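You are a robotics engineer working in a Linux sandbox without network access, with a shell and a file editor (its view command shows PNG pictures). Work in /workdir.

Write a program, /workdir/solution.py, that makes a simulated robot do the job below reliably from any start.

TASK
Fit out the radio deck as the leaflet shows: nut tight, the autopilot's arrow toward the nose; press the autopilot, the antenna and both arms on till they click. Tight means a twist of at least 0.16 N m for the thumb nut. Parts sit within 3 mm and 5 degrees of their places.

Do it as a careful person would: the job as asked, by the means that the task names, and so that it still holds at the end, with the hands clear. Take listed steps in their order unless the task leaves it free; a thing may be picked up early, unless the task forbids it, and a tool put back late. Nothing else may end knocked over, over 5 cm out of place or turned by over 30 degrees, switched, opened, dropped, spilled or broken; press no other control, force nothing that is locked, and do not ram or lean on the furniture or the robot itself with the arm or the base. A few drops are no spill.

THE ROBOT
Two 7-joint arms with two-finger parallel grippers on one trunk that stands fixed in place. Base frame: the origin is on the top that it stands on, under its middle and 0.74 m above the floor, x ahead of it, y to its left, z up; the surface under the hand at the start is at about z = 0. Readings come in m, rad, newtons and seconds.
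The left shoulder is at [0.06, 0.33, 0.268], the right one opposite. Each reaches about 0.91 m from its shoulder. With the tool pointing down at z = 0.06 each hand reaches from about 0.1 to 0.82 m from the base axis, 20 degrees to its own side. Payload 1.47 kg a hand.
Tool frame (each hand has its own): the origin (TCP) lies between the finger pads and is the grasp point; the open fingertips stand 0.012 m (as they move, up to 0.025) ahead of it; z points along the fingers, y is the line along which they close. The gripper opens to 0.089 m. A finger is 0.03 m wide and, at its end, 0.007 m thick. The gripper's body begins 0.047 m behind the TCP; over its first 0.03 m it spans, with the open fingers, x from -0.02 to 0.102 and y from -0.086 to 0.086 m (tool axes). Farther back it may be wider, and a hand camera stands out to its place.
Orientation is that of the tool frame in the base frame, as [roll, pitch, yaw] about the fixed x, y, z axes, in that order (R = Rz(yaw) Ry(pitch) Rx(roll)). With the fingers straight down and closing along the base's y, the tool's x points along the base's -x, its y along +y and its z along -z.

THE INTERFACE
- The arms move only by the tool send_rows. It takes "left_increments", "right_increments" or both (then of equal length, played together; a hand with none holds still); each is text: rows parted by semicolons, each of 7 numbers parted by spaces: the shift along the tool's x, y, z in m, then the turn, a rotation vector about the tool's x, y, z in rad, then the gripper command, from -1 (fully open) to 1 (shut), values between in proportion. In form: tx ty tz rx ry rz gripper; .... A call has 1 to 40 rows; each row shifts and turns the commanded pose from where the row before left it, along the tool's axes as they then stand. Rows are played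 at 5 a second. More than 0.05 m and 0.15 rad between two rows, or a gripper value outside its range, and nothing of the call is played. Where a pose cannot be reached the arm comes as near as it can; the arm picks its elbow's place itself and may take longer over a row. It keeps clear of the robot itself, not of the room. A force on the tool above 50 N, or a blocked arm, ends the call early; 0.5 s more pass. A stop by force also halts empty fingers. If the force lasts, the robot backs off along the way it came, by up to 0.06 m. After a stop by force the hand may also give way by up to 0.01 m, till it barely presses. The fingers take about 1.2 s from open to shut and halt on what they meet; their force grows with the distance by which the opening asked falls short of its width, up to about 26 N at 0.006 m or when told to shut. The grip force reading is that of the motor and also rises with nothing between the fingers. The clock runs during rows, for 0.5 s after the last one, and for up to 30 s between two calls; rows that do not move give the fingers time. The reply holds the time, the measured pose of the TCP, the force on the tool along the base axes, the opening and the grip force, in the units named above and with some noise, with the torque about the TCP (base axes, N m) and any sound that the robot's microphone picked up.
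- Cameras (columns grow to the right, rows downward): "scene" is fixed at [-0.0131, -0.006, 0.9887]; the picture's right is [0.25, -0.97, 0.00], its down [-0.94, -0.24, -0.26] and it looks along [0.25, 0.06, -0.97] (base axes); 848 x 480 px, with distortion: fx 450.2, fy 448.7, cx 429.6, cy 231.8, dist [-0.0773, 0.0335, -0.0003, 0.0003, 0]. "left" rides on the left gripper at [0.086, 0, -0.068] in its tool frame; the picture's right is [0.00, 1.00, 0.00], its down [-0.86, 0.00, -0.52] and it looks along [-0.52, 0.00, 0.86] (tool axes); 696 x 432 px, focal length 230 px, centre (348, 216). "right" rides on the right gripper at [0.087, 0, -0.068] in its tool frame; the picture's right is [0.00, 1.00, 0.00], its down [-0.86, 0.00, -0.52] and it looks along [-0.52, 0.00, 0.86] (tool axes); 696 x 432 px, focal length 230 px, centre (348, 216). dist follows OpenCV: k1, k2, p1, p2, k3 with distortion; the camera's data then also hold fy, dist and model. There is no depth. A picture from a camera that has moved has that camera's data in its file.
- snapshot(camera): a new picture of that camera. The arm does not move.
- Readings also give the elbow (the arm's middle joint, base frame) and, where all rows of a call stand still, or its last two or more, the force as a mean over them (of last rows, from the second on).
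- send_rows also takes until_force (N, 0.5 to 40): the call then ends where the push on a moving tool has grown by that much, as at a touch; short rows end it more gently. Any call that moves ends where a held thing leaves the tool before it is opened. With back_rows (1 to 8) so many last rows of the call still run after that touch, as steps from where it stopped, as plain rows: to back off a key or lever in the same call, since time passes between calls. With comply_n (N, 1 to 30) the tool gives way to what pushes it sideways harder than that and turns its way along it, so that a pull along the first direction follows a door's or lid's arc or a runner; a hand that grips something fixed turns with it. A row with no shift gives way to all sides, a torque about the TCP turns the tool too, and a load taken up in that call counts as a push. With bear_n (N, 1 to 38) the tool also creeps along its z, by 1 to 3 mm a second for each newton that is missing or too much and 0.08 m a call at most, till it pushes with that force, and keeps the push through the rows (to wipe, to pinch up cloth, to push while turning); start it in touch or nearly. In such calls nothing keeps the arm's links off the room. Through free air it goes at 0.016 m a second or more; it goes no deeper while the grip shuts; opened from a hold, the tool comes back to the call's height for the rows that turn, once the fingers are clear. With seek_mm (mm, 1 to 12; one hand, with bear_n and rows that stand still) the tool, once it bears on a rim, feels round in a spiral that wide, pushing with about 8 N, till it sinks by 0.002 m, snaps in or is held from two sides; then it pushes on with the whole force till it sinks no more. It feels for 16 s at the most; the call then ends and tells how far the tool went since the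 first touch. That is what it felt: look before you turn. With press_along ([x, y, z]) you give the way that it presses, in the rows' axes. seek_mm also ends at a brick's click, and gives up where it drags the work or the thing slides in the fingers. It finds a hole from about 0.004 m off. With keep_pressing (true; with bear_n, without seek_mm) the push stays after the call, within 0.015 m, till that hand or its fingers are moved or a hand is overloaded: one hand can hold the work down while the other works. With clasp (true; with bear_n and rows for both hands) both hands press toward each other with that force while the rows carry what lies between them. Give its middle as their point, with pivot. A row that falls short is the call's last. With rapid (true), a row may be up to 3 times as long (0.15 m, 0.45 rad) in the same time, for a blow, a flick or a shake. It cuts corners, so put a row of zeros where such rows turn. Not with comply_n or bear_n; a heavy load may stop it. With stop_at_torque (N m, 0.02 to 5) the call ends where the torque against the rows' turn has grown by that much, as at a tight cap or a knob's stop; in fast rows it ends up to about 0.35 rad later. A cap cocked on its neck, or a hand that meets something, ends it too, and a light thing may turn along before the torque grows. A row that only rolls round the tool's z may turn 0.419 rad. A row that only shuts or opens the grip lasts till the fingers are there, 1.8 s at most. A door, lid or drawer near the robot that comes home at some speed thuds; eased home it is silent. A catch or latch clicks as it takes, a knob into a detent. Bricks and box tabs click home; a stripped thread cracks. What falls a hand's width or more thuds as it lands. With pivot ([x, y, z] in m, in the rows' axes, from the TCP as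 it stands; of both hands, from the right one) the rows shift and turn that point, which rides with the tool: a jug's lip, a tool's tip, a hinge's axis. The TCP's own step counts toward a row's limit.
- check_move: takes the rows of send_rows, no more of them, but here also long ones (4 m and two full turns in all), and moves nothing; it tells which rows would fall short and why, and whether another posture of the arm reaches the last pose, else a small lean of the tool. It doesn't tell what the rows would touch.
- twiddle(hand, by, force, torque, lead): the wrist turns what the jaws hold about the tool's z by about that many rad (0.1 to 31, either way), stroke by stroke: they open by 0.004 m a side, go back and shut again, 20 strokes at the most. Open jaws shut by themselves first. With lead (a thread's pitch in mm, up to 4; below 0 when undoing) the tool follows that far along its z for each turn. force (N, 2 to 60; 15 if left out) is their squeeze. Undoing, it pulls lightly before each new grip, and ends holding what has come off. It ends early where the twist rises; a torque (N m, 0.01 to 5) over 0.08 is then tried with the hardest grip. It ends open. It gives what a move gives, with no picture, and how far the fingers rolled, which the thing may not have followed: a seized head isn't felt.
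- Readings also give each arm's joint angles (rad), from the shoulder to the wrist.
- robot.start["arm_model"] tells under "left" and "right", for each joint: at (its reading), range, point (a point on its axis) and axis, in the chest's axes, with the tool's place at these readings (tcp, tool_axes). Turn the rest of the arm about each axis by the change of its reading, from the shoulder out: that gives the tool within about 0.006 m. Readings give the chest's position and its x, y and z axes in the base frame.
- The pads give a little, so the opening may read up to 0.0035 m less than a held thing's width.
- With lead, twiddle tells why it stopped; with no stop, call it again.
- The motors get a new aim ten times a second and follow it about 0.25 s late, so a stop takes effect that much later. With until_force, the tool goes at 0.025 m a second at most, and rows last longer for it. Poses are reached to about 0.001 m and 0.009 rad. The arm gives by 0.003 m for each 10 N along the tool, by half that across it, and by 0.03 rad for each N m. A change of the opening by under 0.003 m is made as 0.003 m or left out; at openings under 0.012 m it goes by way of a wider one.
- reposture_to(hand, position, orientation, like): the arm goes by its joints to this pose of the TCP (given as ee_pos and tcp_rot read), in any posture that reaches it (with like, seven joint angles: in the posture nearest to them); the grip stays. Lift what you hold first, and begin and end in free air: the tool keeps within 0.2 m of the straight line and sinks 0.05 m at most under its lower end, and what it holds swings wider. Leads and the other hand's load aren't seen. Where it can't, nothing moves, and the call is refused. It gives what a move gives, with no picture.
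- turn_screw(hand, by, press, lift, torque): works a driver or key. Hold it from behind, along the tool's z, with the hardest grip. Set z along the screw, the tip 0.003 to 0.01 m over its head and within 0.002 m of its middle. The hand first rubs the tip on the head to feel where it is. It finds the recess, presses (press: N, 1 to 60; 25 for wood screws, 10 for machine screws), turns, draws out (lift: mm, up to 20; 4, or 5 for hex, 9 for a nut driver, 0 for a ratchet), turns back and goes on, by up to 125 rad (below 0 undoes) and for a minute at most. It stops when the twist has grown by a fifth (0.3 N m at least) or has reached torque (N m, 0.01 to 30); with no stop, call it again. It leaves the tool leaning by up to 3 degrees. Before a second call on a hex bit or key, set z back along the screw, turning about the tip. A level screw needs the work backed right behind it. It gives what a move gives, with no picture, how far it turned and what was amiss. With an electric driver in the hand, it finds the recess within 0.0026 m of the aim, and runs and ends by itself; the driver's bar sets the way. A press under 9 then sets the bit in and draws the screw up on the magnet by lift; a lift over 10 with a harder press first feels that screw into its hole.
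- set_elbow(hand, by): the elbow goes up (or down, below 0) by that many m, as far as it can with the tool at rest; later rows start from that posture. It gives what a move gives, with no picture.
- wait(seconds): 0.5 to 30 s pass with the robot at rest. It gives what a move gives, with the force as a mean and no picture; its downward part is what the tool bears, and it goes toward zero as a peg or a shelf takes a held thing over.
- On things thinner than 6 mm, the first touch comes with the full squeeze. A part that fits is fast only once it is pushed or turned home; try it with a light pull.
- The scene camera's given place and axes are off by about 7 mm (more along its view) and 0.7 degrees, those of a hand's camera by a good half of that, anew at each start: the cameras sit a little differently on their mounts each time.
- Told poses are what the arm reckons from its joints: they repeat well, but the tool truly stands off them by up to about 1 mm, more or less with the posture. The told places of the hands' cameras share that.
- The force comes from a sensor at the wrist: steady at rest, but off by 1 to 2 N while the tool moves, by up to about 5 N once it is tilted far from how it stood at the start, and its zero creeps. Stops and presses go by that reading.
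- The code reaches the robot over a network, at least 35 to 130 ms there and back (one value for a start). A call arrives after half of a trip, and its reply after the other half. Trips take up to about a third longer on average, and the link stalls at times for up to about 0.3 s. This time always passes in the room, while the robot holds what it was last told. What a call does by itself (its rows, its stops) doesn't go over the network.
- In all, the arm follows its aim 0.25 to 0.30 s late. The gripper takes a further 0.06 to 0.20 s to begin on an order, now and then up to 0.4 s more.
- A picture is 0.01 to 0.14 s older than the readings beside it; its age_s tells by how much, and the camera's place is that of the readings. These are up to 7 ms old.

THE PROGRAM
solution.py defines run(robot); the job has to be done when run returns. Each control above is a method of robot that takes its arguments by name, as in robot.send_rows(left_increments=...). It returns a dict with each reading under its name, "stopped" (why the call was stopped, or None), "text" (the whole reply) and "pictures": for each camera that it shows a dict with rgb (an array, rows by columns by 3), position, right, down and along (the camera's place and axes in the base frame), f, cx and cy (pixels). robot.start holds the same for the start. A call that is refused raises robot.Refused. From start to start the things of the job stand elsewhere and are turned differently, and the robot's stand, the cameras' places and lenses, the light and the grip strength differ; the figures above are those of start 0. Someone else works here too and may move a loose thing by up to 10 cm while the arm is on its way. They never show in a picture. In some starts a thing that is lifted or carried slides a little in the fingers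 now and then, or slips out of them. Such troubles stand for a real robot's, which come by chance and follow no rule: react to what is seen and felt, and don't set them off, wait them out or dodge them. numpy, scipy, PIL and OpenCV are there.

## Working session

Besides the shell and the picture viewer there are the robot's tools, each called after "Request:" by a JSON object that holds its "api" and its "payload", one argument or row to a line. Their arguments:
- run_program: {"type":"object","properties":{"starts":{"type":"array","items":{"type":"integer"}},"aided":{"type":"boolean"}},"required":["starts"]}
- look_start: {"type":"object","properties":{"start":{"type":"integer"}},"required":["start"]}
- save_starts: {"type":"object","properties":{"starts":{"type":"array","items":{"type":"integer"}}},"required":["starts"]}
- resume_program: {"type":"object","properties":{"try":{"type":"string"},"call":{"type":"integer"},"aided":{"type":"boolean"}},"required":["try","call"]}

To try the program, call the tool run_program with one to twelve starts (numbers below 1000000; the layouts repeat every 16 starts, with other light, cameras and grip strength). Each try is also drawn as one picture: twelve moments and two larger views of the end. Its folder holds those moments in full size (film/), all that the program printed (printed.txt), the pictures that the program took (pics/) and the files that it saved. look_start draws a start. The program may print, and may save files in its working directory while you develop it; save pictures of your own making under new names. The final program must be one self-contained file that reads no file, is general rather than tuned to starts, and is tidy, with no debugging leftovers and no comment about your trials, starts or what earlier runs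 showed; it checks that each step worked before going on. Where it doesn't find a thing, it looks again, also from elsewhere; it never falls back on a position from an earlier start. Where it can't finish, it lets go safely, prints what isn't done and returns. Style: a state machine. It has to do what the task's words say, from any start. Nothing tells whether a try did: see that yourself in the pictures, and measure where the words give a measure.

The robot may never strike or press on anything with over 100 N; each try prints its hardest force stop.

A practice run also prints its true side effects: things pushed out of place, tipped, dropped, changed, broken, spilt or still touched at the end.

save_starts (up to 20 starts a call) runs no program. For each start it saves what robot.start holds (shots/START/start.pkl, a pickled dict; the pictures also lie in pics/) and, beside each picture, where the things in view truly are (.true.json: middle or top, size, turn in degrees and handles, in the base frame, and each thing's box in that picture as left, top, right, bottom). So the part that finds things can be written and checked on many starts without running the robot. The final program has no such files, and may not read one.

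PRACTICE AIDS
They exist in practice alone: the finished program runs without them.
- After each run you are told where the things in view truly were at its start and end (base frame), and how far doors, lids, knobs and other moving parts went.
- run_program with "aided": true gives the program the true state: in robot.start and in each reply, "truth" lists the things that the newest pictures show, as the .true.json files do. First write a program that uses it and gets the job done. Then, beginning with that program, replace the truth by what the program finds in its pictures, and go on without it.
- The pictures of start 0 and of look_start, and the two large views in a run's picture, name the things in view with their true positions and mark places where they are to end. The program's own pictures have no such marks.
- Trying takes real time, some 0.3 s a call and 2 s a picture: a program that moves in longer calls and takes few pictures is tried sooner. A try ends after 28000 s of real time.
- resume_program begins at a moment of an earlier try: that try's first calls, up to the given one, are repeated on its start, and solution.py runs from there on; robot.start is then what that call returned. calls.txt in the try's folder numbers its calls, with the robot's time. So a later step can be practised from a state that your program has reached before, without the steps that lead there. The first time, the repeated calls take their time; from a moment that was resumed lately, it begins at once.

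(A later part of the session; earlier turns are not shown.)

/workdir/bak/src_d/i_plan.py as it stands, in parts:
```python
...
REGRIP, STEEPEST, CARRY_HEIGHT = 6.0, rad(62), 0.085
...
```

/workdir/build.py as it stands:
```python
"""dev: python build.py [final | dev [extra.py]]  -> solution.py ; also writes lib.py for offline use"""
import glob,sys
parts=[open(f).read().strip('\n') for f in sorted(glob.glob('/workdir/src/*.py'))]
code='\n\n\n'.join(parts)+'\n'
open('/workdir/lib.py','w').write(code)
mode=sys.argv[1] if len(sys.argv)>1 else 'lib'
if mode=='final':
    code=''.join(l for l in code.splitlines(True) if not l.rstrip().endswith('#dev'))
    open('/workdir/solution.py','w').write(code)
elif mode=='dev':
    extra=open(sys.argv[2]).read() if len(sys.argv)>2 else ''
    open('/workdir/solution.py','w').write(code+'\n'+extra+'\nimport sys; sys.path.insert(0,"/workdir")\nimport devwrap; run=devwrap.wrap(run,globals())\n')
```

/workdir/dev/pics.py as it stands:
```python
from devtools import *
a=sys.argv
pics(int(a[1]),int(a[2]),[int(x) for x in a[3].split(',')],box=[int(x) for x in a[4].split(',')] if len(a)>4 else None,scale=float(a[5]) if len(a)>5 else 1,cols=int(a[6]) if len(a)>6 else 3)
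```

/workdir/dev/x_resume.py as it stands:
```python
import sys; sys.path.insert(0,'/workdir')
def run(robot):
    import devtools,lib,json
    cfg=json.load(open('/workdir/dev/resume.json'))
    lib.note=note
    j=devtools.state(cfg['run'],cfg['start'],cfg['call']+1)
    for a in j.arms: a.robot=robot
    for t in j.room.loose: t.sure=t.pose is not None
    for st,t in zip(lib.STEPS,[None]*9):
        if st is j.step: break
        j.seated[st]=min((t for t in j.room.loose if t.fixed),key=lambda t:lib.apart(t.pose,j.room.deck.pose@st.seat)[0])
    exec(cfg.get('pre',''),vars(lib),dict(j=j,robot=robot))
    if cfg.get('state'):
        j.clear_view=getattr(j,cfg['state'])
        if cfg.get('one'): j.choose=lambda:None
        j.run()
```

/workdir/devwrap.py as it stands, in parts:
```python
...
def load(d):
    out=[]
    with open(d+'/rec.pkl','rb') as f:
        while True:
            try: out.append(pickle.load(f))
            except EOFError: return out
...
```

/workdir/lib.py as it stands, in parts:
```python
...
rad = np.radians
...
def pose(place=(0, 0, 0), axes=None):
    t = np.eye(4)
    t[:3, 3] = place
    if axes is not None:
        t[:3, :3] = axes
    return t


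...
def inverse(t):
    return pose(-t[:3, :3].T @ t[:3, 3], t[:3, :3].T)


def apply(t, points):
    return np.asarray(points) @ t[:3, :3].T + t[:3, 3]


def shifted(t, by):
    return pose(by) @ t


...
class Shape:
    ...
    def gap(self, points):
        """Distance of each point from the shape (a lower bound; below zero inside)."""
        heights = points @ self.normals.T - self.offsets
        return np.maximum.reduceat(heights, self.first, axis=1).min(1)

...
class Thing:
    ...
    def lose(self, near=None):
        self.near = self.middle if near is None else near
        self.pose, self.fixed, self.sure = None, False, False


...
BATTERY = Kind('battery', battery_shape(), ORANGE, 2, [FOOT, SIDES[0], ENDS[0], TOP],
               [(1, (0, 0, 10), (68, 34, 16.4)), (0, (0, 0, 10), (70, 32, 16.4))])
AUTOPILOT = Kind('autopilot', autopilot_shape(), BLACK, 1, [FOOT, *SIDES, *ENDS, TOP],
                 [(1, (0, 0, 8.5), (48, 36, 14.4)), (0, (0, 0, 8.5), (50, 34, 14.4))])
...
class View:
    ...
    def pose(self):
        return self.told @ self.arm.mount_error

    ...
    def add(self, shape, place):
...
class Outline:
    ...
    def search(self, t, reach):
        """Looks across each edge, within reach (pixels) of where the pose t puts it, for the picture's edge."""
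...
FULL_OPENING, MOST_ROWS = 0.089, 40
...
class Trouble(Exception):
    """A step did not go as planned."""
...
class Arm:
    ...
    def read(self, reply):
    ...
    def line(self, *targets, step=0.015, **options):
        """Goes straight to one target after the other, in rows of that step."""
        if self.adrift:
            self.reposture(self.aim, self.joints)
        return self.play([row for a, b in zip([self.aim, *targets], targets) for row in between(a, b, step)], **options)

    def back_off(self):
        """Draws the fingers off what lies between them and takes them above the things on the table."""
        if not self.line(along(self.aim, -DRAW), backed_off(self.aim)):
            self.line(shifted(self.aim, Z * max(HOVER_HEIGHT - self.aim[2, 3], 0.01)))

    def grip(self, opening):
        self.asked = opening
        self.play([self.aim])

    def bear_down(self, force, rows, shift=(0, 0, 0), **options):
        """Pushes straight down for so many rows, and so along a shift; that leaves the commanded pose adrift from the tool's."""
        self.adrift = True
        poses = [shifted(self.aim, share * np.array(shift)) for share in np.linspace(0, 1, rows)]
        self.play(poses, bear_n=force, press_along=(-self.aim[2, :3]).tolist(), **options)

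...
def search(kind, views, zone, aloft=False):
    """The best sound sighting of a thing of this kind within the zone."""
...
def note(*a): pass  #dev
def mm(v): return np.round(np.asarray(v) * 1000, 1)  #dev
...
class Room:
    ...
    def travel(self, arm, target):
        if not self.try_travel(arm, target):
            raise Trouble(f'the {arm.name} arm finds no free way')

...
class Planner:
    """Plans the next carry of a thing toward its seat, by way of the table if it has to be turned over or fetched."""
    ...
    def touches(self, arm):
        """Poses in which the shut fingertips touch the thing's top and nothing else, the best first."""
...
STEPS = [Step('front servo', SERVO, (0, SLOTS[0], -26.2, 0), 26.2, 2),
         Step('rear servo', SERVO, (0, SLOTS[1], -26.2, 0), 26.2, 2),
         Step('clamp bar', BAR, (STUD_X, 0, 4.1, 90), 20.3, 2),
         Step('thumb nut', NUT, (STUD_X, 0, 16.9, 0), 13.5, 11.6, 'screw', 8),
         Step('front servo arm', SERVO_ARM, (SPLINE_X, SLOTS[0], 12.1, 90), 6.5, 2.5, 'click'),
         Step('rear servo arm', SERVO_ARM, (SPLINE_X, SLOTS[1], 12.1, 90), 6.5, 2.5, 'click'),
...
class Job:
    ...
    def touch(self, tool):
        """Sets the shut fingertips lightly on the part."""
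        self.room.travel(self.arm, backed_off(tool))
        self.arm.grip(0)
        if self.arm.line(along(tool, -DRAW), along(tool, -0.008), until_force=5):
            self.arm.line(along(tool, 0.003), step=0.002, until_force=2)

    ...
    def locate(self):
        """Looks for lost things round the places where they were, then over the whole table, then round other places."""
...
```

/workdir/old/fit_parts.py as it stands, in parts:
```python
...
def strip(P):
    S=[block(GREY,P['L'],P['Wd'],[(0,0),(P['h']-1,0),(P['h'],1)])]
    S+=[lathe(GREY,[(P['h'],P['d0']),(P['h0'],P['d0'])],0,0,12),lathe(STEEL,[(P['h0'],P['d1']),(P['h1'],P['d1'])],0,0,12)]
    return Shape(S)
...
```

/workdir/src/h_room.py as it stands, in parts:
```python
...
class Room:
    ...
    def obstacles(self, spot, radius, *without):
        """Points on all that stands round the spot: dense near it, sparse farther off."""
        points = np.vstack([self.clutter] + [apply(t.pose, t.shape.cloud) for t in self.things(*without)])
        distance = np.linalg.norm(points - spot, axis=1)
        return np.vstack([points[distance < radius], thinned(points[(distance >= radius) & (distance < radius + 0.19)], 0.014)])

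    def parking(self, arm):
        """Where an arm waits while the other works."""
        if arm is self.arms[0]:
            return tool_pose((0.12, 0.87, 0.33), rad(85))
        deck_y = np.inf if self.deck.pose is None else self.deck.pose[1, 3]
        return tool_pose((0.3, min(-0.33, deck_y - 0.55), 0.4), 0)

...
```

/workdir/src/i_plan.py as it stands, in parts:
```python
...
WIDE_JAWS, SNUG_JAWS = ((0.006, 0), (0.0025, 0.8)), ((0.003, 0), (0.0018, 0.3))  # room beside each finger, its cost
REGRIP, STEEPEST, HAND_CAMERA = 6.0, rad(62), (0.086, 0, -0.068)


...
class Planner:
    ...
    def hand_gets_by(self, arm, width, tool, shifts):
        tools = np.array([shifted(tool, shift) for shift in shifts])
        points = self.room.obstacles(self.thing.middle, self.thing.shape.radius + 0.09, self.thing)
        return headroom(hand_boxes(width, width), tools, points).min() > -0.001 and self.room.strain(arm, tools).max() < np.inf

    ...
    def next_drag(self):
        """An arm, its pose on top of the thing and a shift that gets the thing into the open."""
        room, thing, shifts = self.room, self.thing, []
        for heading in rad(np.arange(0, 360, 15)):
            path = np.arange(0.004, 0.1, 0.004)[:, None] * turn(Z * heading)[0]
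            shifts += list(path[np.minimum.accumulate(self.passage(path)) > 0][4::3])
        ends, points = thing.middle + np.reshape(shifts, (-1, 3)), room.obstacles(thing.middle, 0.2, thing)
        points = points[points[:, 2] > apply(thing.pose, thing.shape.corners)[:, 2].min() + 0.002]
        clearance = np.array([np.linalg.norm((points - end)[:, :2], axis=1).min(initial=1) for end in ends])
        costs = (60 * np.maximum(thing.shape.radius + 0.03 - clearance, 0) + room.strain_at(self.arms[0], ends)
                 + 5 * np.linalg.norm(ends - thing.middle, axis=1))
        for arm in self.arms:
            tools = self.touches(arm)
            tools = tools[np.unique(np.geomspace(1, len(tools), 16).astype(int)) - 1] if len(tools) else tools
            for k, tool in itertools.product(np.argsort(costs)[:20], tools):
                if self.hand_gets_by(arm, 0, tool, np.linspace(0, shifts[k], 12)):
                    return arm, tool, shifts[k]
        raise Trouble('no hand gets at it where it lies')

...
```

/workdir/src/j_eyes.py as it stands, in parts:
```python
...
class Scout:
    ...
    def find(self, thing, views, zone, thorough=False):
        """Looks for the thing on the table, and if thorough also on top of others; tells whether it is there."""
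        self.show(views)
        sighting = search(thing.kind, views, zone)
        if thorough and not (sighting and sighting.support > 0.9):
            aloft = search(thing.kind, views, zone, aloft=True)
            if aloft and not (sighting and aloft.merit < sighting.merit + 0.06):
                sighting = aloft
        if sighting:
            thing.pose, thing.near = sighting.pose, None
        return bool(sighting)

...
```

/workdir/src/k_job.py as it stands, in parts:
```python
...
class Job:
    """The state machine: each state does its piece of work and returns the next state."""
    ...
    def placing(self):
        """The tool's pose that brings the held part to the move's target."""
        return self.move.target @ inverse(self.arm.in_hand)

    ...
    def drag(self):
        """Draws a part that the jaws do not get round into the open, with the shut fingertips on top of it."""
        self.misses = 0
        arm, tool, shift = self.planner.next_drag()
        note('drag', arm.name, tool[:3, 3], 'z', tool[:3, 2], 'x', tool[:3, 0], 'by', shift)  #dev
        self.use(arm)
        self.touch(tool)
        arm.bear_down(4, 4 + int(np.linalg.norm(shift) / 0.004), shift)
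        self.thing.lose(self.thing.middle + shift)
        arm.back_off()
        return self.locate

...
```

```bash
cd /workdir; python3 - <<'E'
def sub(p,a,b,n=1):
    s=open(p).read(); assert s.count(a)>=1,(p,a[:60]); open(p,'w').write(s.replace(a,b) if n==0 else s.replace(a,b,n))
sub('src/j_eyes.py','''        if thorough and not (sighting and sighting.support > 0.9):
            aloft = search(thing.kind, views, zone, aloft=True)
            if aloft and not (sighting and aloft.merit < sighting.merit + 0.06):
                sighting = aloft
''','''        if thorough and not (sighting and sighting.support > 0.78):
            aloft = search(thing.kind, views, zone, aloft=True)
            if aloft and (not sighting or (aloft.merit > sighting.merit + 0.12 and self.room.props(thing, aloft.pose))):
                sighting = aloft
''')
sub('src/h_room.py','''    def parking(self''','''    def props(self, thing, place):
        """Whether anything stands near enough to hold the thing up in that pose."""
        points = self.obstacles(apply(place, thing.shape.middle), thing.shape.radius + 0.005, thing)
        return thing.shape.gap(apply(inverse(place), points)).min(initial=1) < 0.004

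    def parking(self''')
E
cat > /tmp/pre.py <<'E'
arm=j.left; j.arm=arm
def trial(thing,shift,force,step):
    j.thing=thing; pl=Planner(j.room,j.arms,thing,next(s for s in STEPS if s.kind is thing.kind))
    before=thing.middle; shift=np.array(shift); j.touch(pl.touches(arm)[0])
    if force: arm.bear_down(force,int(np.linalg.norm(shift)/step),shift)
    else: arm.line(shifted(arm.aim,-Z*0.001),shifted(arm.aim,shift-Z*0.001),step=step)
    thing.lose(); arm.back_off(); j.locate()
    note('RESULT',thing.kind.name,force,step,mm(shift),mm(thing.middle-before))
t=j.thing; K=lambda k:next(x for x in j.room.loose if x.kind is k and not x.fixed)
trial(t,(0,0.03,0),2,0.004)
trial(t,(0,0.03,0),10,0.004)
trial(t,(-0.005,0.03,0),0,0.004)
trial(t,(-0.01,0.03,0),4,0.0015)
trial(t,(-0.03,0,0),4,0.004)
trial(K(AUTOPILOT),(-0.03,0,0),4,0.004)
trial(K(BATTERY),(0,-0.03,0),4,0.004)
E
python3 -c "
import json; json.dump(dict(run=19,start=15,call=138,pre='globals().update(j=j)\n'+'def _f():\n'+''.join('    '+l for l in open('/tmp/pre.py'))+'_f()\n'),open('/workdir/dev/resume.json','w'))"; ./py build.py dev dev/x_resume.py
cat > mkpre <<'E'
#!/usr/bin/env python3
# mkpre RUN START CALL [state [one]] : /tmp/pre.py (if not empty) runs first
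import json,sys,os
a=sys.argv; src=open('/tmp/pre.py').read()
pre=('globals().update(j=j,robot=robot)\ndef _f():\n'+''.join('    '+l+'\n' for l in src.splitlines())+'_f()\n') if src.strip() else ''
json.dump(dict(run=int(a[1]),start=int(a[2]),call=int(a[3]),pre=pre,state=a[4] if len(a)>4 else None,one=len(a)>5),open('/workdir/dev/resume.json','w'))
os.system('cd /workdir; ./py build.py dev dev/x_resume.py')
E
chmod +x mkpre
```

```text
(no output)
```

Request:
{"api": "resume_program", "payload": {
  "try": "019_start15",
  "call": 138
}}

```text
start 15: the program ran to its end; ended at 557 s after 97 calls; force stops 0; side effects: none; picture: runs/021_start15/film.png
truly, at the start (base frame, m): tail servo middle [0.112, 0.035, 0.022], turned 129.0 degrees; tail servo middle [0.186, 0.123, 0.022], turned 86.0 degrees; clamp bar middle [0.262, 0.266, 0.007], turned -108.0 degrees; battery pack middle [0.47, 0.215, 0.01], turned 167.0 degrees; servo arm middle [0.252, 0.116, 0.019], turned -87.0 degrees; servo arm middle [0.259, 0.009, 0.019], turned -87.0 degrees; thumb nut middle [0.347, -0.163, 0.01], turned 64.0 degrees; autopilot middle [0.309, 0.353, 0.009], turned -110.0 degrees; satellite antenna middle [0.465, 0.306, 0.021], turned 45.0 degrees; receiver box middle [0.387, 0.56, 0.009], turned 0.0 degrees; antenna holder middle [0.452, 0.385, 0.01], turned -90.0 degrees; blue mailer right lid wing middle [0.392, 0.67, 0.002], turned to 0.0 degrees (shut 90.0, open 0.0); blue mailer right back ear middle [0.304, 0.66, 0.002], turned to 0.0 degrees (shut 90.0, open 0.0); yellow lead plug middle [0.369, -0.222, 0.005], turned -90.0 degrees; radio deck leaflet middle [0.623, 0.232, 0.133], turned -92.0 degrees; yellow lead plug middle [0.369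, -0.27, 0.005], turned -90.0 degrees
truly, at the end (base frame, m): tail servo middle [0.362, 0.118, 0.03], turned 0.0 degrees; tail servo middle [0.362, 0.062, 0.03], turned 0.0 degrees; clamp bar middle [0.353, 0.089, 0.044], turned -90.0 degrees; battery pack middle [0.471, 0.185, 0.01], turned 167.0 degrees; servo arm middle [0.281, 0.13, 0.005], turned 7.0 degrees; servo arm middle [0.372, 0.118, 0.052], turned -180.0 degrees; thumb nut middle [0.353, 0.09, 0.061], turned 36.0 degrees; autopilot middle [0.281, 0.353, 0.009], turned -110.0 degrees; satellite antenna middle [0.465, 0.306, 0.021], turned 45.0 degrees; radio deck leaflet middle [0.623, 0.232, 0.133], turned -92.0 degrees; peg strip middle [0.254, 0.062, 0.01], turned -86.0 degrees; blue lead plug middle [0.369, -0.386, 0.005], turned -90.0 degrees; blue signal lead middle [0.275, -0.362, 0.003]; blue lead plug middle [0.369, -0.338, 0.005], turned -90.0 degrees; yellow lead plug middle [0.369, -0.27, 0.005], turned -90.0 degrees
truly, parts that move: blue mailer right lid wing turns from 90 (shut) to 0 (open) degrees: 0 at the start, 0 to 0 on the way, 0 at the end; blue mailer right back ear turns from 90 (shut) to 0 (open) degrees: 0 at the start, 0 to 0 on the way, 0 at the end; blue mailer right outer wall turns from 90 (shut) to 0 (open) degrees: -0 at the start, -0 to -0 on the way, -0 at the end; blue mailer right front ear turns from 90 (shut) to 0 (open) degrees: -0 at the start, -0 to -0 on the way, -0 at the end; blue mailer right inner wall turns from 90 (shut) to 0 (open) degrees: 0 at the start, 0 to 0 on the way, 0 at the end; blue mailer right wall top turns from 90 (shut) to 0 (open) degrees: 0 at the start, 0 to 0 on the way, 0 at the end
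```

```bash
cd /workdir; grep -h "RESULT\|bear_n\|Error\|TROUBLE" runs/021_start15/log.txt | cut -c1-190
```

```text
  #5 send_rows l n=7 {'bear_n': 2, 'press_along': [-0.0, -0.0, 1.0]} t=380.4 p=[0.2978, 0.1037, 0.0349] f=[-0.4, -0.3, -0.2] w=0.0 q3=0.005  | 
RESULT servo arm 2 0.004 [ 0. 30.  0.] [-0.3  7.2 -0. ]
  #19 send_rows l n=7 {'bear_n': 10, 'press_along': [-0.0, -0.0, 1.0]} t=407.3 p=[0.2989, 0.1072, 0.0346] f=[-3.2, -3.9, 9.3] w=0.0 q3=0.002  | 
RESULT servo arm 10 0.004 [ 0. 30.  0.] [ 2.9 23.9  0. ]
RESULT servo arm 0 0.004 [-5. 30.  0.] [ 0.1 19.7 -0.1]
  #46 send_rows l n=21 {'bear_n': 4, 'press_along': [-0.0, -0.0, 1.0]} t=464.4 p=[0.285, 0.1523, 0.0341] f=[-1.2, -0.4, 3.0] w=0.0 q3=-0.035  | 
RESULT servo arm 4 0.0015 [-10.  30.   0.] [-1.1  6.2  0.1]
  #60 send_rows l n=7 {'bear_n': 4, 'press_along': [-0.0, -0.0, 1.0]} t=491.4 p=[0.2698, 0.1304, 0.0349] f=[0.8, 1.0, 6.5] w=0.0 q3=0.028  | 
RESULT servo arm 4 0.004 [-30.   0.   0.] [-17.8  -1.4   0. ]
  #74 send_rows l n=7 {'bear_n': 4, 'press_along': [-0.0, -0.0, 1.0]} t=517.0 p=[0.2817, 0.3528, 0.0416] f=[1.2, 0.2, 4.2] w=0.0 q3=-0.009  | 
RESULT autopilot 4 0.004 [-30.   0.   0.] [-28.    0.4   0.2]
  #88 send_rows l n=7 {'bear_n': 4, 'press_along': [-0.0, -0.0, 1.0]} t=544.8 p=[0.471, 0.1836, 0.0447] f=[-0.8, 0.2, 4.0] w=0.0 q3=0.04  | 
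RESULT battery 4 0.004 [  0. -30.   0.] [  0.7 -29.5   0. ]
```

```bash
cd /workdir; python3 - <<'E'
def sub(p,a,b,n=1):
    s=open(p).read(); assert s.count(a)>=1,(p,a[:60]); open(p,'w').write(s.replace(a,b) if n==0 else s.replace(a,b,n))
sub('src/k_job.py',"arm.bear_down(4, 4 + int(np.linalg.norm(shift) / 0.004), shift)","arm.bear_down(7, 10, shift)")
sub('src/i_plan.py','''                if self.hand_gets_by(arm, 0, tool, np.linspace(0, shifts[k], 12)):
                    return arm, tool, shifts[k]
''','''                shift = shifts[k] * min(1, LONGEST_DRAG / np.linalg.norm(shifts[k]))
                if self.hand_gets_by(arm, 0, tool, np.linspace(0, shift, 8)):
                    return arm, tool, shift
''')
sub('src/i_plan.py',"REGRIP, STEEPEST, HAND_CAMERA = 6.0, rad(62), (0.086, 0, -0.068)\n","REGRIP, STEEPEST, LONGEST_DRAG = 6.0, rad(62), 0.04\nHAND_CAMERA = (0.086, 0, -0.068)\n")
E
cat > dev/x_drop.py <<'E'
_carry=Job.carry
def carry(self):
    if not hasattr(self,'rng'): self.rng=np.random.default_rng(int(abs(self.arm.mount_error[0,3])*1e8)); self.dropped=set()
    if self.move.final and self.step not in self.dropped:
        self.dropped.add(self.step)
        if self.rng.random()<0.6:
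            arm,move=self.arm,self.move
            rise = max(CARRY_HEIGHT - apply(move.target, self.thing.shape.corners)[:, 2].min(), 0.03)
            off=self.rng.uniform(-1,1,3)*(0.035,0.05,0)
            self.room.travel(arm, shifted(self.placing(), Z * rise+off))
            near=apply(arm.tool @ arm.in_hand, arm.load.shape.middle) * (1, 1, 0)
            arm.load.lose(near); arm.load=None; arm.grip(FULL_OPENING); note('DROP',self.step.name,near)
            raise Trouble('dropped on purpose')
    return _carry(self)
Job.carry=carry
E
./py build.py dev dev/x_drop.py
```

```text
(no output)
```

Request:
{"api": "run_program", "payload": {
  "starts": [0,2,12,15],
  "aided": true
}}

```text
start 0: the program ran to its end; ended at 579 s after 262 calls; force stops 0; side effects: none; picture: runs/022_start0/film.png
truly, at the start (base frame, m): tail servo middle [0.27, -0.152, 0.022], turned -102.0 degrees; tail servo middle [0.372, -0.183, 0.022], turned -96.0 degrees; clamp bar middle [0.167, -0.119, 0.007], turned 131.0 degrees; battery pack middle [0.405, 0.187, 0.01], turned 40.0 degrees; servo arm middle [0.163, 0.072, 0.019], turned -108.0 degrees; servo arm middle [0.13, -0.031, 0.019], turned -108.0 degrees; thumb nut middle [0.394, 0.255, 0.01], turned -177.0 degrees; autopilot middle [0.176, 0.139, 0.009], turned 84.0 degrees; satellite antenna middle [0.21, 0.353, 0.021], turned -147.0 degrees; antenna holder middle [0.402, 0.335, 0.01], turned -90.0 degrees; radio deck leaflet middle [0.572, 0.118, 0.133], turned -92.0 degrees; receiver box middle [0.337, 0.51, 0.009], turned 0.0 degrees; blue mailer right lid wing middle [0.342, 0.62, 0.002], turned to 0.0 degrees (shut 90.0, open 0.0); yellow lead plug middle [0.319, -0.272, 0.005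], turned -90.0 degrees; blue mailer right back ear middle [0.254, 0.61, 0.002], turned to 0.0 degrees (shut 90.0, open 0.0); blue mailer right inner wall middle [0.167, 0.531, 0.002], turned to 0.0 degrees (shut 90.0, open 0.0)
truly, at the end (base frame, m): tail servo middle [0.312, 0.068, 0.03], turned 0.0 degrees; tail servo middle [0.312, 0.012, 0.03], turned 0.0 degrees; clamp bar middle [0.303, 0.04, 0.044], turned 89.0 degrees; battery pack middle [0.405, 0.187, 0.01], turned 40.0 degrees; servo arm middle [0.344, 0.041, 0.039], turned 107.0 degrees; servo arm middle [0.322, 0.068, 0.052], turned 180.0 degrees; thumb nut middle [0.303, 0.04, 0.061], turned 47.0 degrees; autopilot middle [0.175, 0.141, 0.009], turned 83.0 degrees; satellite antenna middle [0.21, 0.353, 0.021], turned -147.0 degrees; peg strip middle [0.147, 0.021, 0.01], turned -108.0 degrees; radio deck leaflet middle [0.572, 0.118, 0.133], turned -92.0 degrees; yellow lead plug middle [0.319, -0.272, 0.005], turned -90.0 degrees; yellow signal lead middle [0.225, -0.296, 0.003]; yellow lead plug middle [0.319, -0.32, 0.005], turned -90.0 degrees; blue lead plug middle [0.319, -0.436, 0.005], turned -90.0 degrees; blue lead plug middle [0.319, -0.388, 0.005], turned -90.0 degrees
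truly, parts that move: blue mailer right lid wing turns from 90 (shut) to 0 (open) degrees: 0 at the start, 0 to 0 on the way, 0 at the end; blue mailer right back ear turns from 90 (shut) to 0 (open) degrees: 0 at the start, 0 to 0 on the way, 0 at the end; blue mailer right inner wall turns from 90 (shut) to 0 (open) degrees: 0 at the start, 0 to 0 on the way, 0 at the end; blue mailer right wall top turns from 90 (shut) to 0 (open) degrees: 0 at the start, 0 to 0 on the way, 0 at the end
front servo: dropped on purpose
clamp bar: dropped on purpose
thumb nut: dropped on purpose
rear servo arm: dropped on purpose
rear servo arm: no hand gets at it where it lies
rear servo arm: no hand gets at it where it lies
rear servo arm: no hand gets at it where it lies
rear servo arm: no hand gets at it where it lies
rear servo arm: no hand gets at it where it lies
rear servo arm: no hand gets at it where it lies
rear servo arm: no hand gets at it where it lies
rear servo arm: no hand gets at it where it lies
rear servo arm: no hand gets at it where it lies
rear servo arm: no hand gets at it where it lies
Not done: rear servo arm, battery, autopilot, antenna

start 2: the program ran to its end; ended at 1300 s after 702 calls; force stops 0; side effects: none; picture: runs/022_start2/film.png
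truly, at the start (base frame, m): tail servo middle [0.315, 0.001, 0.022], turned 44.0 degrees; tail servo middle [0.209, 0.225, 0.022], turned 15.0 degrees; clamp bar middle [0.422, 0.2, 0.007], turned -171.0 degrees; battery pack middle [0.176, 0.422, 0.01], turned 175.0 degrees; servo arm middle [0.18, 0.12, 0.019], turned -81.0 degrees; servo arm middle [0.198, 0.013, 0.019], turned -81.0 degrees; thumb nut middle [0.387, 0.258, 0.01], turned -83.0 degrees; autopilot middle [0.28, 0.395, 0.009], turned 140.0 degrees; satellite antenna middle [0.3, 0.476, 0.021], turned -154.0 degrees; blue mailer right front ear middle [0.08, 0.71, 0.002], turned to -0.0 degrees (shut 90.0, open 0.0); blue mailer front wall middle [0.079, 0.825, 0.002], turned to 0.0 degrees (shut 90.0, open 0.0); blue mailer right outer wall middle [0.167, 0.7, 0.002], turned to -0.0 degrees (shut 90.0, open 0.0); blue mailer right wall top middle [0.167, 0.665, 0.002], turned to 0.0 degrees (shut 90.0, open 0.0); blue mailer middle [0.167, 0.825, 0.002], turned -90.0 degrees; blue mailer right inner wall middle [0.167, 0.631, 0.002], turned to 0.0 degrees (shut 90.0, open 0.0); radio deck leaflet middle [0.578, 0.252, 0.133], turned -90.0 degrees
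truly, at the end (base frame, m): tail servo middle [0.312, 0.168, 0.03], turned 0.0 degrees; tail servo middle [0.312, 0.112, 0.03], turned 0.0 degrees; clamp bar middle [0.239, -0.11, 0.043], turned -140.0 degrees; servo arm middle [0.18, 0.12, 0.019], turned -81.0 degrees; servo arm middle [0.198, 0.013, 0.019], turned -81.0 degrees; autopilot middle [0.28, 0.395, 0.009], turned 140.0 degrees; yellow signal lead middle [0.225, -0.196, 0.003]; yellow lead plug middle [0.319, -0.172, 0.005], turned -90.0 degrees; yellow lead plug middle [0.319, -0.22, 0.005], turned -90.0 degrees; peg strip middle [0.189, 0.067, 0.01], turned -81.0 degrees; blue lead plug middle [0.319, -0.288, 0.005], turned -90.0 degrees; blue signal lead middle [0.225, -0.312, 0.003]; blue lead plug middle [0.319, -0.336, 0.005], turned -90.0 degrees; wiring chart middle [0.578, -0.37, 0.133], turned -90.0 degrees
truly, parts that move: blue mailer right front ear turns from 90 (shut) to 0 (open) degrees: -0 at the start, -0 to -0 on the way, -0 at the end; blue mailer front wall turns from 90 (shut) to 0 (open) degrees: 0 at the start, 0 to 0 on the way, 0 at the end; blue mailer right outer wall turns from 90 (shut) to 0 (open) degrees: -0 at the start, -0 to -0 on the way, -0 at the end; blue mailer right wall top turns from 90 (shut) to 0 (open) degrees: 0 at the start, 0 to 0 on the way, 0 at the end; blue mailer right inner wall turns from 90 (shut) to 0 (open) degrees: 0 at the start, 0 to 0 on the way, 0 at the end; blue mailer right back ear turns from 90 (shut) to 0 (open) degrees: 0 at the start, 0 to 0 on the way, 0 at the end; blue mailer right lid wing turns from 90 (shut) to 0 (open) degrees: 0 at the start, 0 to 0 on the way, 0 at the end; blue mailer left outer wall turns from 90 (shut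) to 0 (open) degrees: -0 at the start, -0 to -0 on the way, -0 at the end
front servo: dropped on purpose
front servo: the hand met something on its way down
rear servo: dropped on purpose
clamp bar: dropped on purpose
Not done: clamp bar, thumb nut, front servo arm, rear servo arm, battery, autopilot, antenna

start 12: the program ran to its end; ended at 588 s after 247 calls; force stops 0; side effects: none; picture: runs/022_start12/film.png
truly, at the start (base frame, m): tail servo middle [0.459, 0.218, 0.022], turned 121.0 degrees; tail servo middle [0.288, -0.136, 0.022], turned -46.0 degrees; clamp bar middle [0.114, 0.148, 0.007], turned -10.0 degrees; battery pack middle [0.199, 0.373, 0.01], turned 90.0 degrees; servo arm middle [0.209, 0.145, 0.019], turned -97.0 degrees; servo arm middle [0.196, 0.038, 0.019], turned -97.0 degrees; thumb nut middle [0.453, -0.025, 0.01], turned -104.0 degrees; autopilot middle [0.171, 0.267, 0.009], turned -164.0 degrees; satellite antenna middle [0.322, 0.372, 0.021], turned -87.0 degrees; receiver box middle [0.387, 0.56, 0.009], turned 0.0 degrees; antenna holder middle [0.452, 0.385, 0.01], turned -90.0 degrees; blue mailer right lid wing middle [0.392, 0.67, 0.002], turned to 0.0 degrees (shut 90.0, open 0.0); radio deck leaflet middle [0.613, 0.212, 0.133], turned -85.0 degrees; blue mailer right back ear middle [0.303, 0.66, 0.002], turned to 0.0 degrees (shut 90.0, open 0.0); peg strip middle [0.202, 0.091, 0.01], turned -97.0 degrees; blue mailer right inner wall middle [0.217, 0.581, 0.002], turned to 0.0 degrees (shut 90.0, open 0.0)
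truly, at the end (base frame, m): tail servo middle [0.362, 0.062, 0.03], turned 0.0 degrees; tail servo middle [0.362, 0.119, 0.03], turned 0.0 degrees; clamp bar middle [0.354, 0.09, 0.044], turned -90.0 degrees; battery pack middle [0.199, 0.373, 0.01], turned 90.0 degrees; servo arm middle [0.209, 0.145, 0.019], turned -97.0 degrees; servo arm middle [0.459, 0.09, 0.005], turned 97.0 degrees; thumb nut middle [0.353, 0.09, 0.061], turned -115.0 degrees; autopilot middle [0.171, 0.267, 0.009], turned -164.0 degrees; satellite antenna middle [0.322, 0.372, 0.021], turned -87.0 degrees; radio deck leaflet middle [0.613, 0.212, 0.133], turned -85.0 degrees; peg strip middle [0.202, 0.092, 0.01], turned -97.0 degrees; antenna holder middle [0.452, 0.385, 0.01], turned -90.0 degrees; blue lead plug middle [0.369, -0.386, 0.005], turned -90.0 degrees; blue signal lead middle [0.275, -0.362, 0.003]; yellow lead plug middle [0.369, -0.222, 0.005], turned -90.0 degrees; blue lead plug middle [0.369, -0.338, 0.005], turned -90.0 degrees
truly, parts that move: blue mailer right lid wing turns from 90 (shut) to 0 (open) degrees: 0 at the start, 0 to 0 on the way, 0 at the end; blue mailer right back ear turns from 90 (shut) to 0 (open) degrees: 0 at the start, 0 to 0 on the way, 0 at the end; blue mailer right inner wall turns from 90 (shut) to 0 (open) degrees: 0 at the start, 0 to 0 on the way, 0 at the end; blue mailer right wall top turns from 90 (shut) to 0 (open) degrees: 0 at the start, 0 to 0 on the way, 0 at the end
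rear servo: dropped on purpose
thumb nut: dropped on purpose
front servo arm: dropped on purpose
front servo arm: no hand gets at it where it lies
front servo arm: no hand gets at it where it lies
front servo arm: no hand gets at it where it lies
front servo arm: no hand gets at it where it lies
front servo arm: no hand gets at it where it lies
front servo arm: no hand gets at it where it lies
front servo arm: no hand gets at it where it lies
front servo arm: no hand gets at it where it lies
front servo arm: no hand gets at it where it lies
front servo arm: no hand gets at it where it lies
Not done: front servo arm, rear servo arm, battery, autopilot, antenna

start 15: the program ran to its end; ended at 800 s after 404 calls; force stops 0; side effects: none; picture: runs/022_start15/film.png
truly, at the start (base frame, m): tail servo middle [0.112, 0.035, 0.022], turned 129.0 degrees; tail servo middle [0.186, 0.123, 0.022], turned 86.0 degrees; clamp bar middle [0.262, 0.266, 0.007], turned -108.0 degrees; battery pack middle [0.47, 0.215, 0.01], turned 167.0 degrees; servo arm middle [0.252, 0.116, 0.019], turned -87.0 degrees; servo arm middle [0.259, 0.009, 0.019], turned -87.0 degrees; thumb nut middle [0.347, -0.163, 0.01], turned 64.0 degrees; autopilot middle [0.309, 0.353, 0.009], turned -110.0 degrees; satellite antenna middle [0.465, 0.306, 0.021], turned 45.0 degrees; receiver box middle [0.387, 0.56, 0.009], turned 0.0 degrees; antenna holder middle [0.452, 0.385, 0.01], turned -90.0 degrees; blue mailer right lid wing middle [0.392, 0.67, 0.002], turned to 0.0 degrees (shut 90.0, open 0.0); blue mailer right back ear middle [0.304, 0.66, 0.002], turned to 0.0 degrees (shut 90.0, open 0.0); yellow lead plug middle [0.369, -0.222, 0.005], turned -90.0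 degrees; radio deck leaflet middle [0.623, 0.232, 0.133], turned -92.0 degrees; yellow lead plug middle [0.369, -0.27, 0.005], turned -90.0 degrees
truly, at the end (base frame, m): tail servo middle [0.362, 0.118, 0.03], turned 0.0 degrees; tail servo middle [0.362, 0.062, 0.03], turned 0.0 degrees; clamp bar middle [0.353, 0.089, 0.044], turned -90.0 degrees; battery pack middle [0.362, 0.234, 0.044], turned -90.0 degrees; servo arm middle [0.372, 0.062, 0.052], turned -179.0 degrees; servo arm middle [0.372, 0.118, 0.052], turned -180.0 degrees; thumb nut middle [0.353, 0.09, 0.061], turned 49.0 degrees; autopilot middle [0.362, 0.174, 0.045], turned -90.0 degrees; satellite antenna middle [0.362, 0.292, 0.066], turned -69.0 degrees; peg strip middle [0.255, 0.062, 0.01], turned -86.0 degrees; radio deck leaflet middle [0.623, 0.232, 0.133], turned -92.0 degrees; blue lead plug middle [0.369, -0.386, 0.005], turned -90.0 degrees; blue signal lead middle [0.275, -0.362, 0.003]; blue lead plug middle [0.369, -0.338, 0.005], turned -90.0 degrees; receiver box middle [0.387, 0.56, 0.009], turned 0.0 degrees; yellow lead plug middle [0.369, -0.222, 0.005], turned -90.0 degrees
truly, parts that move: blue mailer right lid wing turns from 90 (shut) to 0 (open) degrees: 0 at the start, 0 to 0 on the way, 0 at the end; blue mailer right back ear turns from 90 (shut) to 0 (open) degrees: 0 at the start, 0 to 0 on the way, 0 at the end; blue mailer tuck flap turns from 90 (shut) to 0 (open) degrees: -0 at the start, -0 to -0 on the way, -0 at the end; blue mailer right inner wall turns from 90 (shut) to 0 (open) degrees: 0 at the start, 0 to 0 on the way, 0 at the end; blue mailer right wall top turns from 90 (shut) to 0 (open) degrees: 0 at the start, 0 to 0 on the way, 0 at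 the end; blue mailer right outer wall turns from 90 (shut) to 0 (open) degrees: -0 at the start, -0 to -0 on the way, -0 at the end; blue mailer right front ear turns from 90 (shut) to 0 (open) degrees: -0 at the start, -0 to -0 on the way, -0 at the end
front servo: the servo slipped out of the fingers
rear servo: dropped on purpose
rear servo: the servo slipped out of the fingers
front servo arm: dropped on purpose
battery: dropped on purpose
antenna: dropped on purpose
The radio deck is fitted out.
```

```bash
cd /workdir; cat > ev <<'E'
#!/bin/sh
# ev RUN START [from [n]] : events only
f=$(ls -d /workdir/runs/$(printf %03d $1)_start$2)/log.txt
awk -v p="${3:-STEP}" '$0~p{f=1} /^  #[0-9]/{split($1,a,"#"); n=a[2]} f && !/^  #[0-9]/ && !/^STATE/{print n": "$0}' $f | grep -v "${X:-  loose\|deck \[\|height\|in hand}" | head -${4:-100} | cut -c1-${W:-170}
E
chmod +x ev; ./ev 22 0 "DROP rear servo arm" 12; echo; ./ev 22 12 "DROP front servo arm" 12; echo;  ./ev 22 2 "DROP clamp" 44 | grep -v hover
```

```text
253: DROP rear servo arm [0.3151 0.0157 0.    ]
253: TROUBLE dropped on purpose
260: servo arm  at [0.1681 0.1518 0.006 ] up 0.00 score 0 agree 0.04 support 0.00 px 351 share 0.36
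260: servo arm  at [ 0.2663 -0.01    0.006 ] up -0.00 score 25 agree 0.15 support 0.93 px 189 share 0.23
260: servo arm aloft at [0.344  0.0421 0.0444] up -1.00 score 349 agree 0.33 support 0.82 px 1400 share 1.00
260: servo arm aloft at [ 0.4027 -0.1388  0.0654] up 0.51 score -17 agree -0.29 support 0.20 px 667 share 1.00
260: servo arm aloft at [ 0.4873 -0.1457  0.0919] up -0.53 score 52 agree 0.12 support 0.52 px 1197 share 1.00
260: TROUBLE no hand gets at it where it lies
260: TROUBLE no hand gets at it where it lies
260: TROUBLE no hand gets at it where it lies
260: TROUBLE no hand gets at it where it lies
260: TROUBLE no hand gets at it where it lies

238: DROP front servo arm [0.3888 0.1361 0.    ]
238: TROUBLE dropped on purpose
245: servo arm  at [0.4602 0.0907 0.0101] up -1.00 score 357 agree 0.41 support 0.82 px 1172 share 1.00
245: servo arm  at [0.3181 0.0574 0.006 ] up 0.00 score 45 agree 0.45 support 0.83 px 131 share 0.19
245: TROUBLE no hand gets at it where it lies
245: TROUBLE no hand gets at it where it lies
245: TROUBLE no hand gets at it where it lies
245: TROUBLE no hand gets at it where it lies
245: TROUBLE no hand gets at it where it lies
245: TROUBLE no hand gets at it where it lies
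245: TROUBLE no hand gets at it where it lies
245: TROUBLE no hand gets at it where it lies

222: DROP clamp bar [0.2791 0.1727 0.    ]
222: TROUBLE dropped on purpose
230: clamp bar  at [0.244  0.1768 0.013 ] up -1.00 score 1492 agree 0.53 support 0.86 px 3532 share 0.96
230: drag left [0.244  0.1768 0.0373] z [ 0.  0. -1.] x [ 0.866 -0.5    0.   ] by [-0.0141 -0.0141  0.    ]
244: clamp bar  at [0.2329 0.1623 0.0127] up -1.00 score 1547 agree 0.59 support 0.79 px 3736 share 1.00
244: move left 28.8 [ 0.24   -0.11    0.0128] tip [ 3.   0.  10.4] z [0. 0. 1.] 0.013 0.006 0.006 [0. 0. 0.]
266: clamp bar  at [ 0.2395 -0.1106  0.0128] up -1.00 score 2103 agree 0.59 support 0.97 px 3732 share 1.00
266: move left 23.0 [ 0.2449 -0.1141  0.043 ] tip [-15.6   0.   -3.6] z [-0.866  0.     0.5  ] 0.013 0.006 0.006 [0. 0. 0.]
288: clamp bar  at [ 0.2442 -0.1158  0.0429] up -0.00 score 1343 agree 0.48 support 0.98 px 2889 share 1.00
288: move left 11.1 [ 0.2368 -0.1155  0.043 ] tip [11.   0.   9.4] z [1. 0. 0.] 0.013 0.006 0.006 [0. 0. 0.]
310: clamp bar  at [ 0.2356 -0.1159  0.043 ] up -0.00 score 1557 agree 0.52 support 0.99 px 3049 share 1.00
310: move left 5.3 final tip [6.1 0.  4.8] z [ 0.5    0.    -0.866] 0.013 0.006 0.003 [0. 0. 0.]
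336: clamp bar  at [ 0.2344 -0.1148  0.0428] up -0.00 score 1490 agree 0.52 support 1.00 px 2890 share 1.00
336: move left 5.2 final tip [6.1 0.  4.8] z [ 0.5    0.    -0.866] 0.013 0.006 0.003 [0. 0. 0.]
362: clamp bar  at [ 0.2344 -0.1143  0.0428] up -0.00 score 1475 agree 0.52 support 0.99 px 2900 share 1.00
362: move left 5.2 final tip [6.1 0.  4.8] z [ 0.5    0.    -0.866] 0.013 0.006 0.003 [0. 0. 0.]
388: clamp bar  at [ 0.2347 -0.1145  0.0431] up -0.00 score 1501 agree 0.52 support 1.00 px 2903 share 1.00
388: move left 5.2 final tip [-6.1  0.   4.8] z [-0.5    0.    -0.866] 0.013 0.006 0.003 [0. 0. 0.]
414: clamp bar  at [ 0.2344 -0.1147  0.0431] up -0.00 score 1467 agree 0.51 support 0.99 px 2890 share 1.00
414: move left 5.2 final tip [-6.1  0.   4.8] z [-0.5    0.    -0.866] 0.013 0.006 0.003 [0. 0. 0.]
440: clamp bar  at [ 0.2345 -0.1141  0.043 ] up -0.00 score 1505 agree 0.51 support 1.00 px 2926 share 1.00
440: move left 5.2 final tip [6.1 0.  4.8] z [ 0.5    0.    -0.866] 0.013 0.006 0.003 [0. 0. 0.]
466: clamp bar  at [ 0.2347 -0.115   0.0431] up -0.00 score 1500 agree 0.52 support 1.00 px 2911 share 1.00
466: move left 5.2 final tip [6.1 0.  4.8] z [ 0.5    0.    -0.866] 0.013 0.006 0.003 [0. 0. 0.]
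```

```bash
cd /workdir; W=190 ./lg 22 2 "move left 5.3 final" 24; ./py dev/pics.py 22 0 256,258,260 200,60,500,300 1.5; cp view/p.png view/a.png; ./py dev/pics.py 22 12 241,243,245 100,0,600,300 0.9; python3 -c "
import cv2,numpy as np
a,b=cv2.imread('view/a.png'),cv2.imread('view/p.png'); cv2.imwrite('view/p.png',np.vstack([a,b]))"
```

```text
move left 5.3 final tip [6.1 0.  4.8] z [ 0.5    0.    -0.866] 0.013 0.006 0.003 [0. 0. 0.]
  #311 rp l t=569.7 p=[0.269, -0.0603, 0.1205] f=[1.8, -0.2, -2.9] w=0.0884
  #312 sr l t=571.6 p=[0.2694, -0.0602, 0.1204] f=[1.9, -0.4, -2.9] w=0.0248
hover [ 0.5  0.8 -0.1] [-0.   0.   0.8] sup 1.00 agr 0.53 px 860 share 1.00 sd [0.3 0.3 0.4]
  #314 sr l n=5 {'until_force': 6} t=574.8 p=[0.2695, -0.0592, 0.0718] f=[2.0, 0.1, -2.4] w=0.0248
hover [-0.1  0.  -0.2] [-0.1  0.  -0.2] sup 1.00 agr 0.57 px 1770 share 1.00 sd [0.2 0.2 0.4]
  #316 sr l n=5 {'until_force': 6} t=577.7 p=[0.2494, -0.0932, 0.049] f=[1.5, 0.0, -2.4] w=0.0248
  #317 sr l t=578.9 p=[0.2494, -0.0933, 0.049] f=[1.4, 0.1, -2.2] w=0.0128
  #318 sr l n=3 {'until_force': 12} t=580.4 p=[0.2493, -0.093, 0.0644] f=[1.9, -0.2, -2.8] w=0.0128
  #319 sr l t=582.0 p=[0.2495, -0.0924, 0.1343] f=[1.9, 0.2, -2.4] w=0.0128
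  #320 rp l t=585.4 p=[0.3035, 0.1335, 0.1104] f=[-0.6, 0.7, 0.9] w=0.0128
deck [-0.1 -1.  -0.4] [ 0. -0.  0.] sup 0.95 agr 0.44 px 36200 share 0.83 sd [0.1 0.2 0.2]
  loose [ 0.2  0.1 -0.5] [-0.1 -0.7 -1. ] sup 0.86 agr 0.45 px 2654 share 1.00 sd [0.7 0.6 0.7] sd turn 0.3 
in hand [ 0.1 -0.5  0.2] [-0.  -0.  -0.1] sup 0.91
  #322 sr l n=2 {'until_force': 12} t=587.3 p=[0.3032, 0.1325, 0.1261] f=[-0.3, 1.0, 0.4] w=0.0128
  #323 sr l t=588.1 p=[0.3031, 0.133, 0.1306] f=[-0.4, 0.9, 0.9] w=0.0128
  #324 rp l t=591.9 p=[0.2543, -0.0977, 0.1344] f=[2.3, 0.4, -2.6] w=0.0128
  loose [ 0.1 -0.1 -0.1] [-0.  -0.2  0. ] sup 1.00 agr 0.37 px 2629 share 1.00 sd [0.4 0.7 0.4] sd turn 0.2 
in hand [ 0.  -0.2  0. ] [ 0.  -0.1  0.1] sup 1.00
  #326 sr l n=5 {'until_force': 6} t=595.7 p=[0.2543, -0.0973, 0.0633] f=[2.8, 0.3, -2.0] w=0.0128
  #327 sr l n=11 {'until_force': 2.5} t=598.3 p=[0.2547, -0.0979, 0.0491] f=[3.0, 0.6, -1.5] w=0.0128 stopped in row 10 (left hand): TOUCH
set down height -0.2
  #328 sr l t=599.5 p=[0.2546, -0.0979, 0.0491] f=[2.7, 0.2, -2.0] w=0.0252
  #329 sr l t=601.7 p=[0.2833, -0.0726, 0.1205] f=[2.2, 0.9, -2.3] w=0.0252
```

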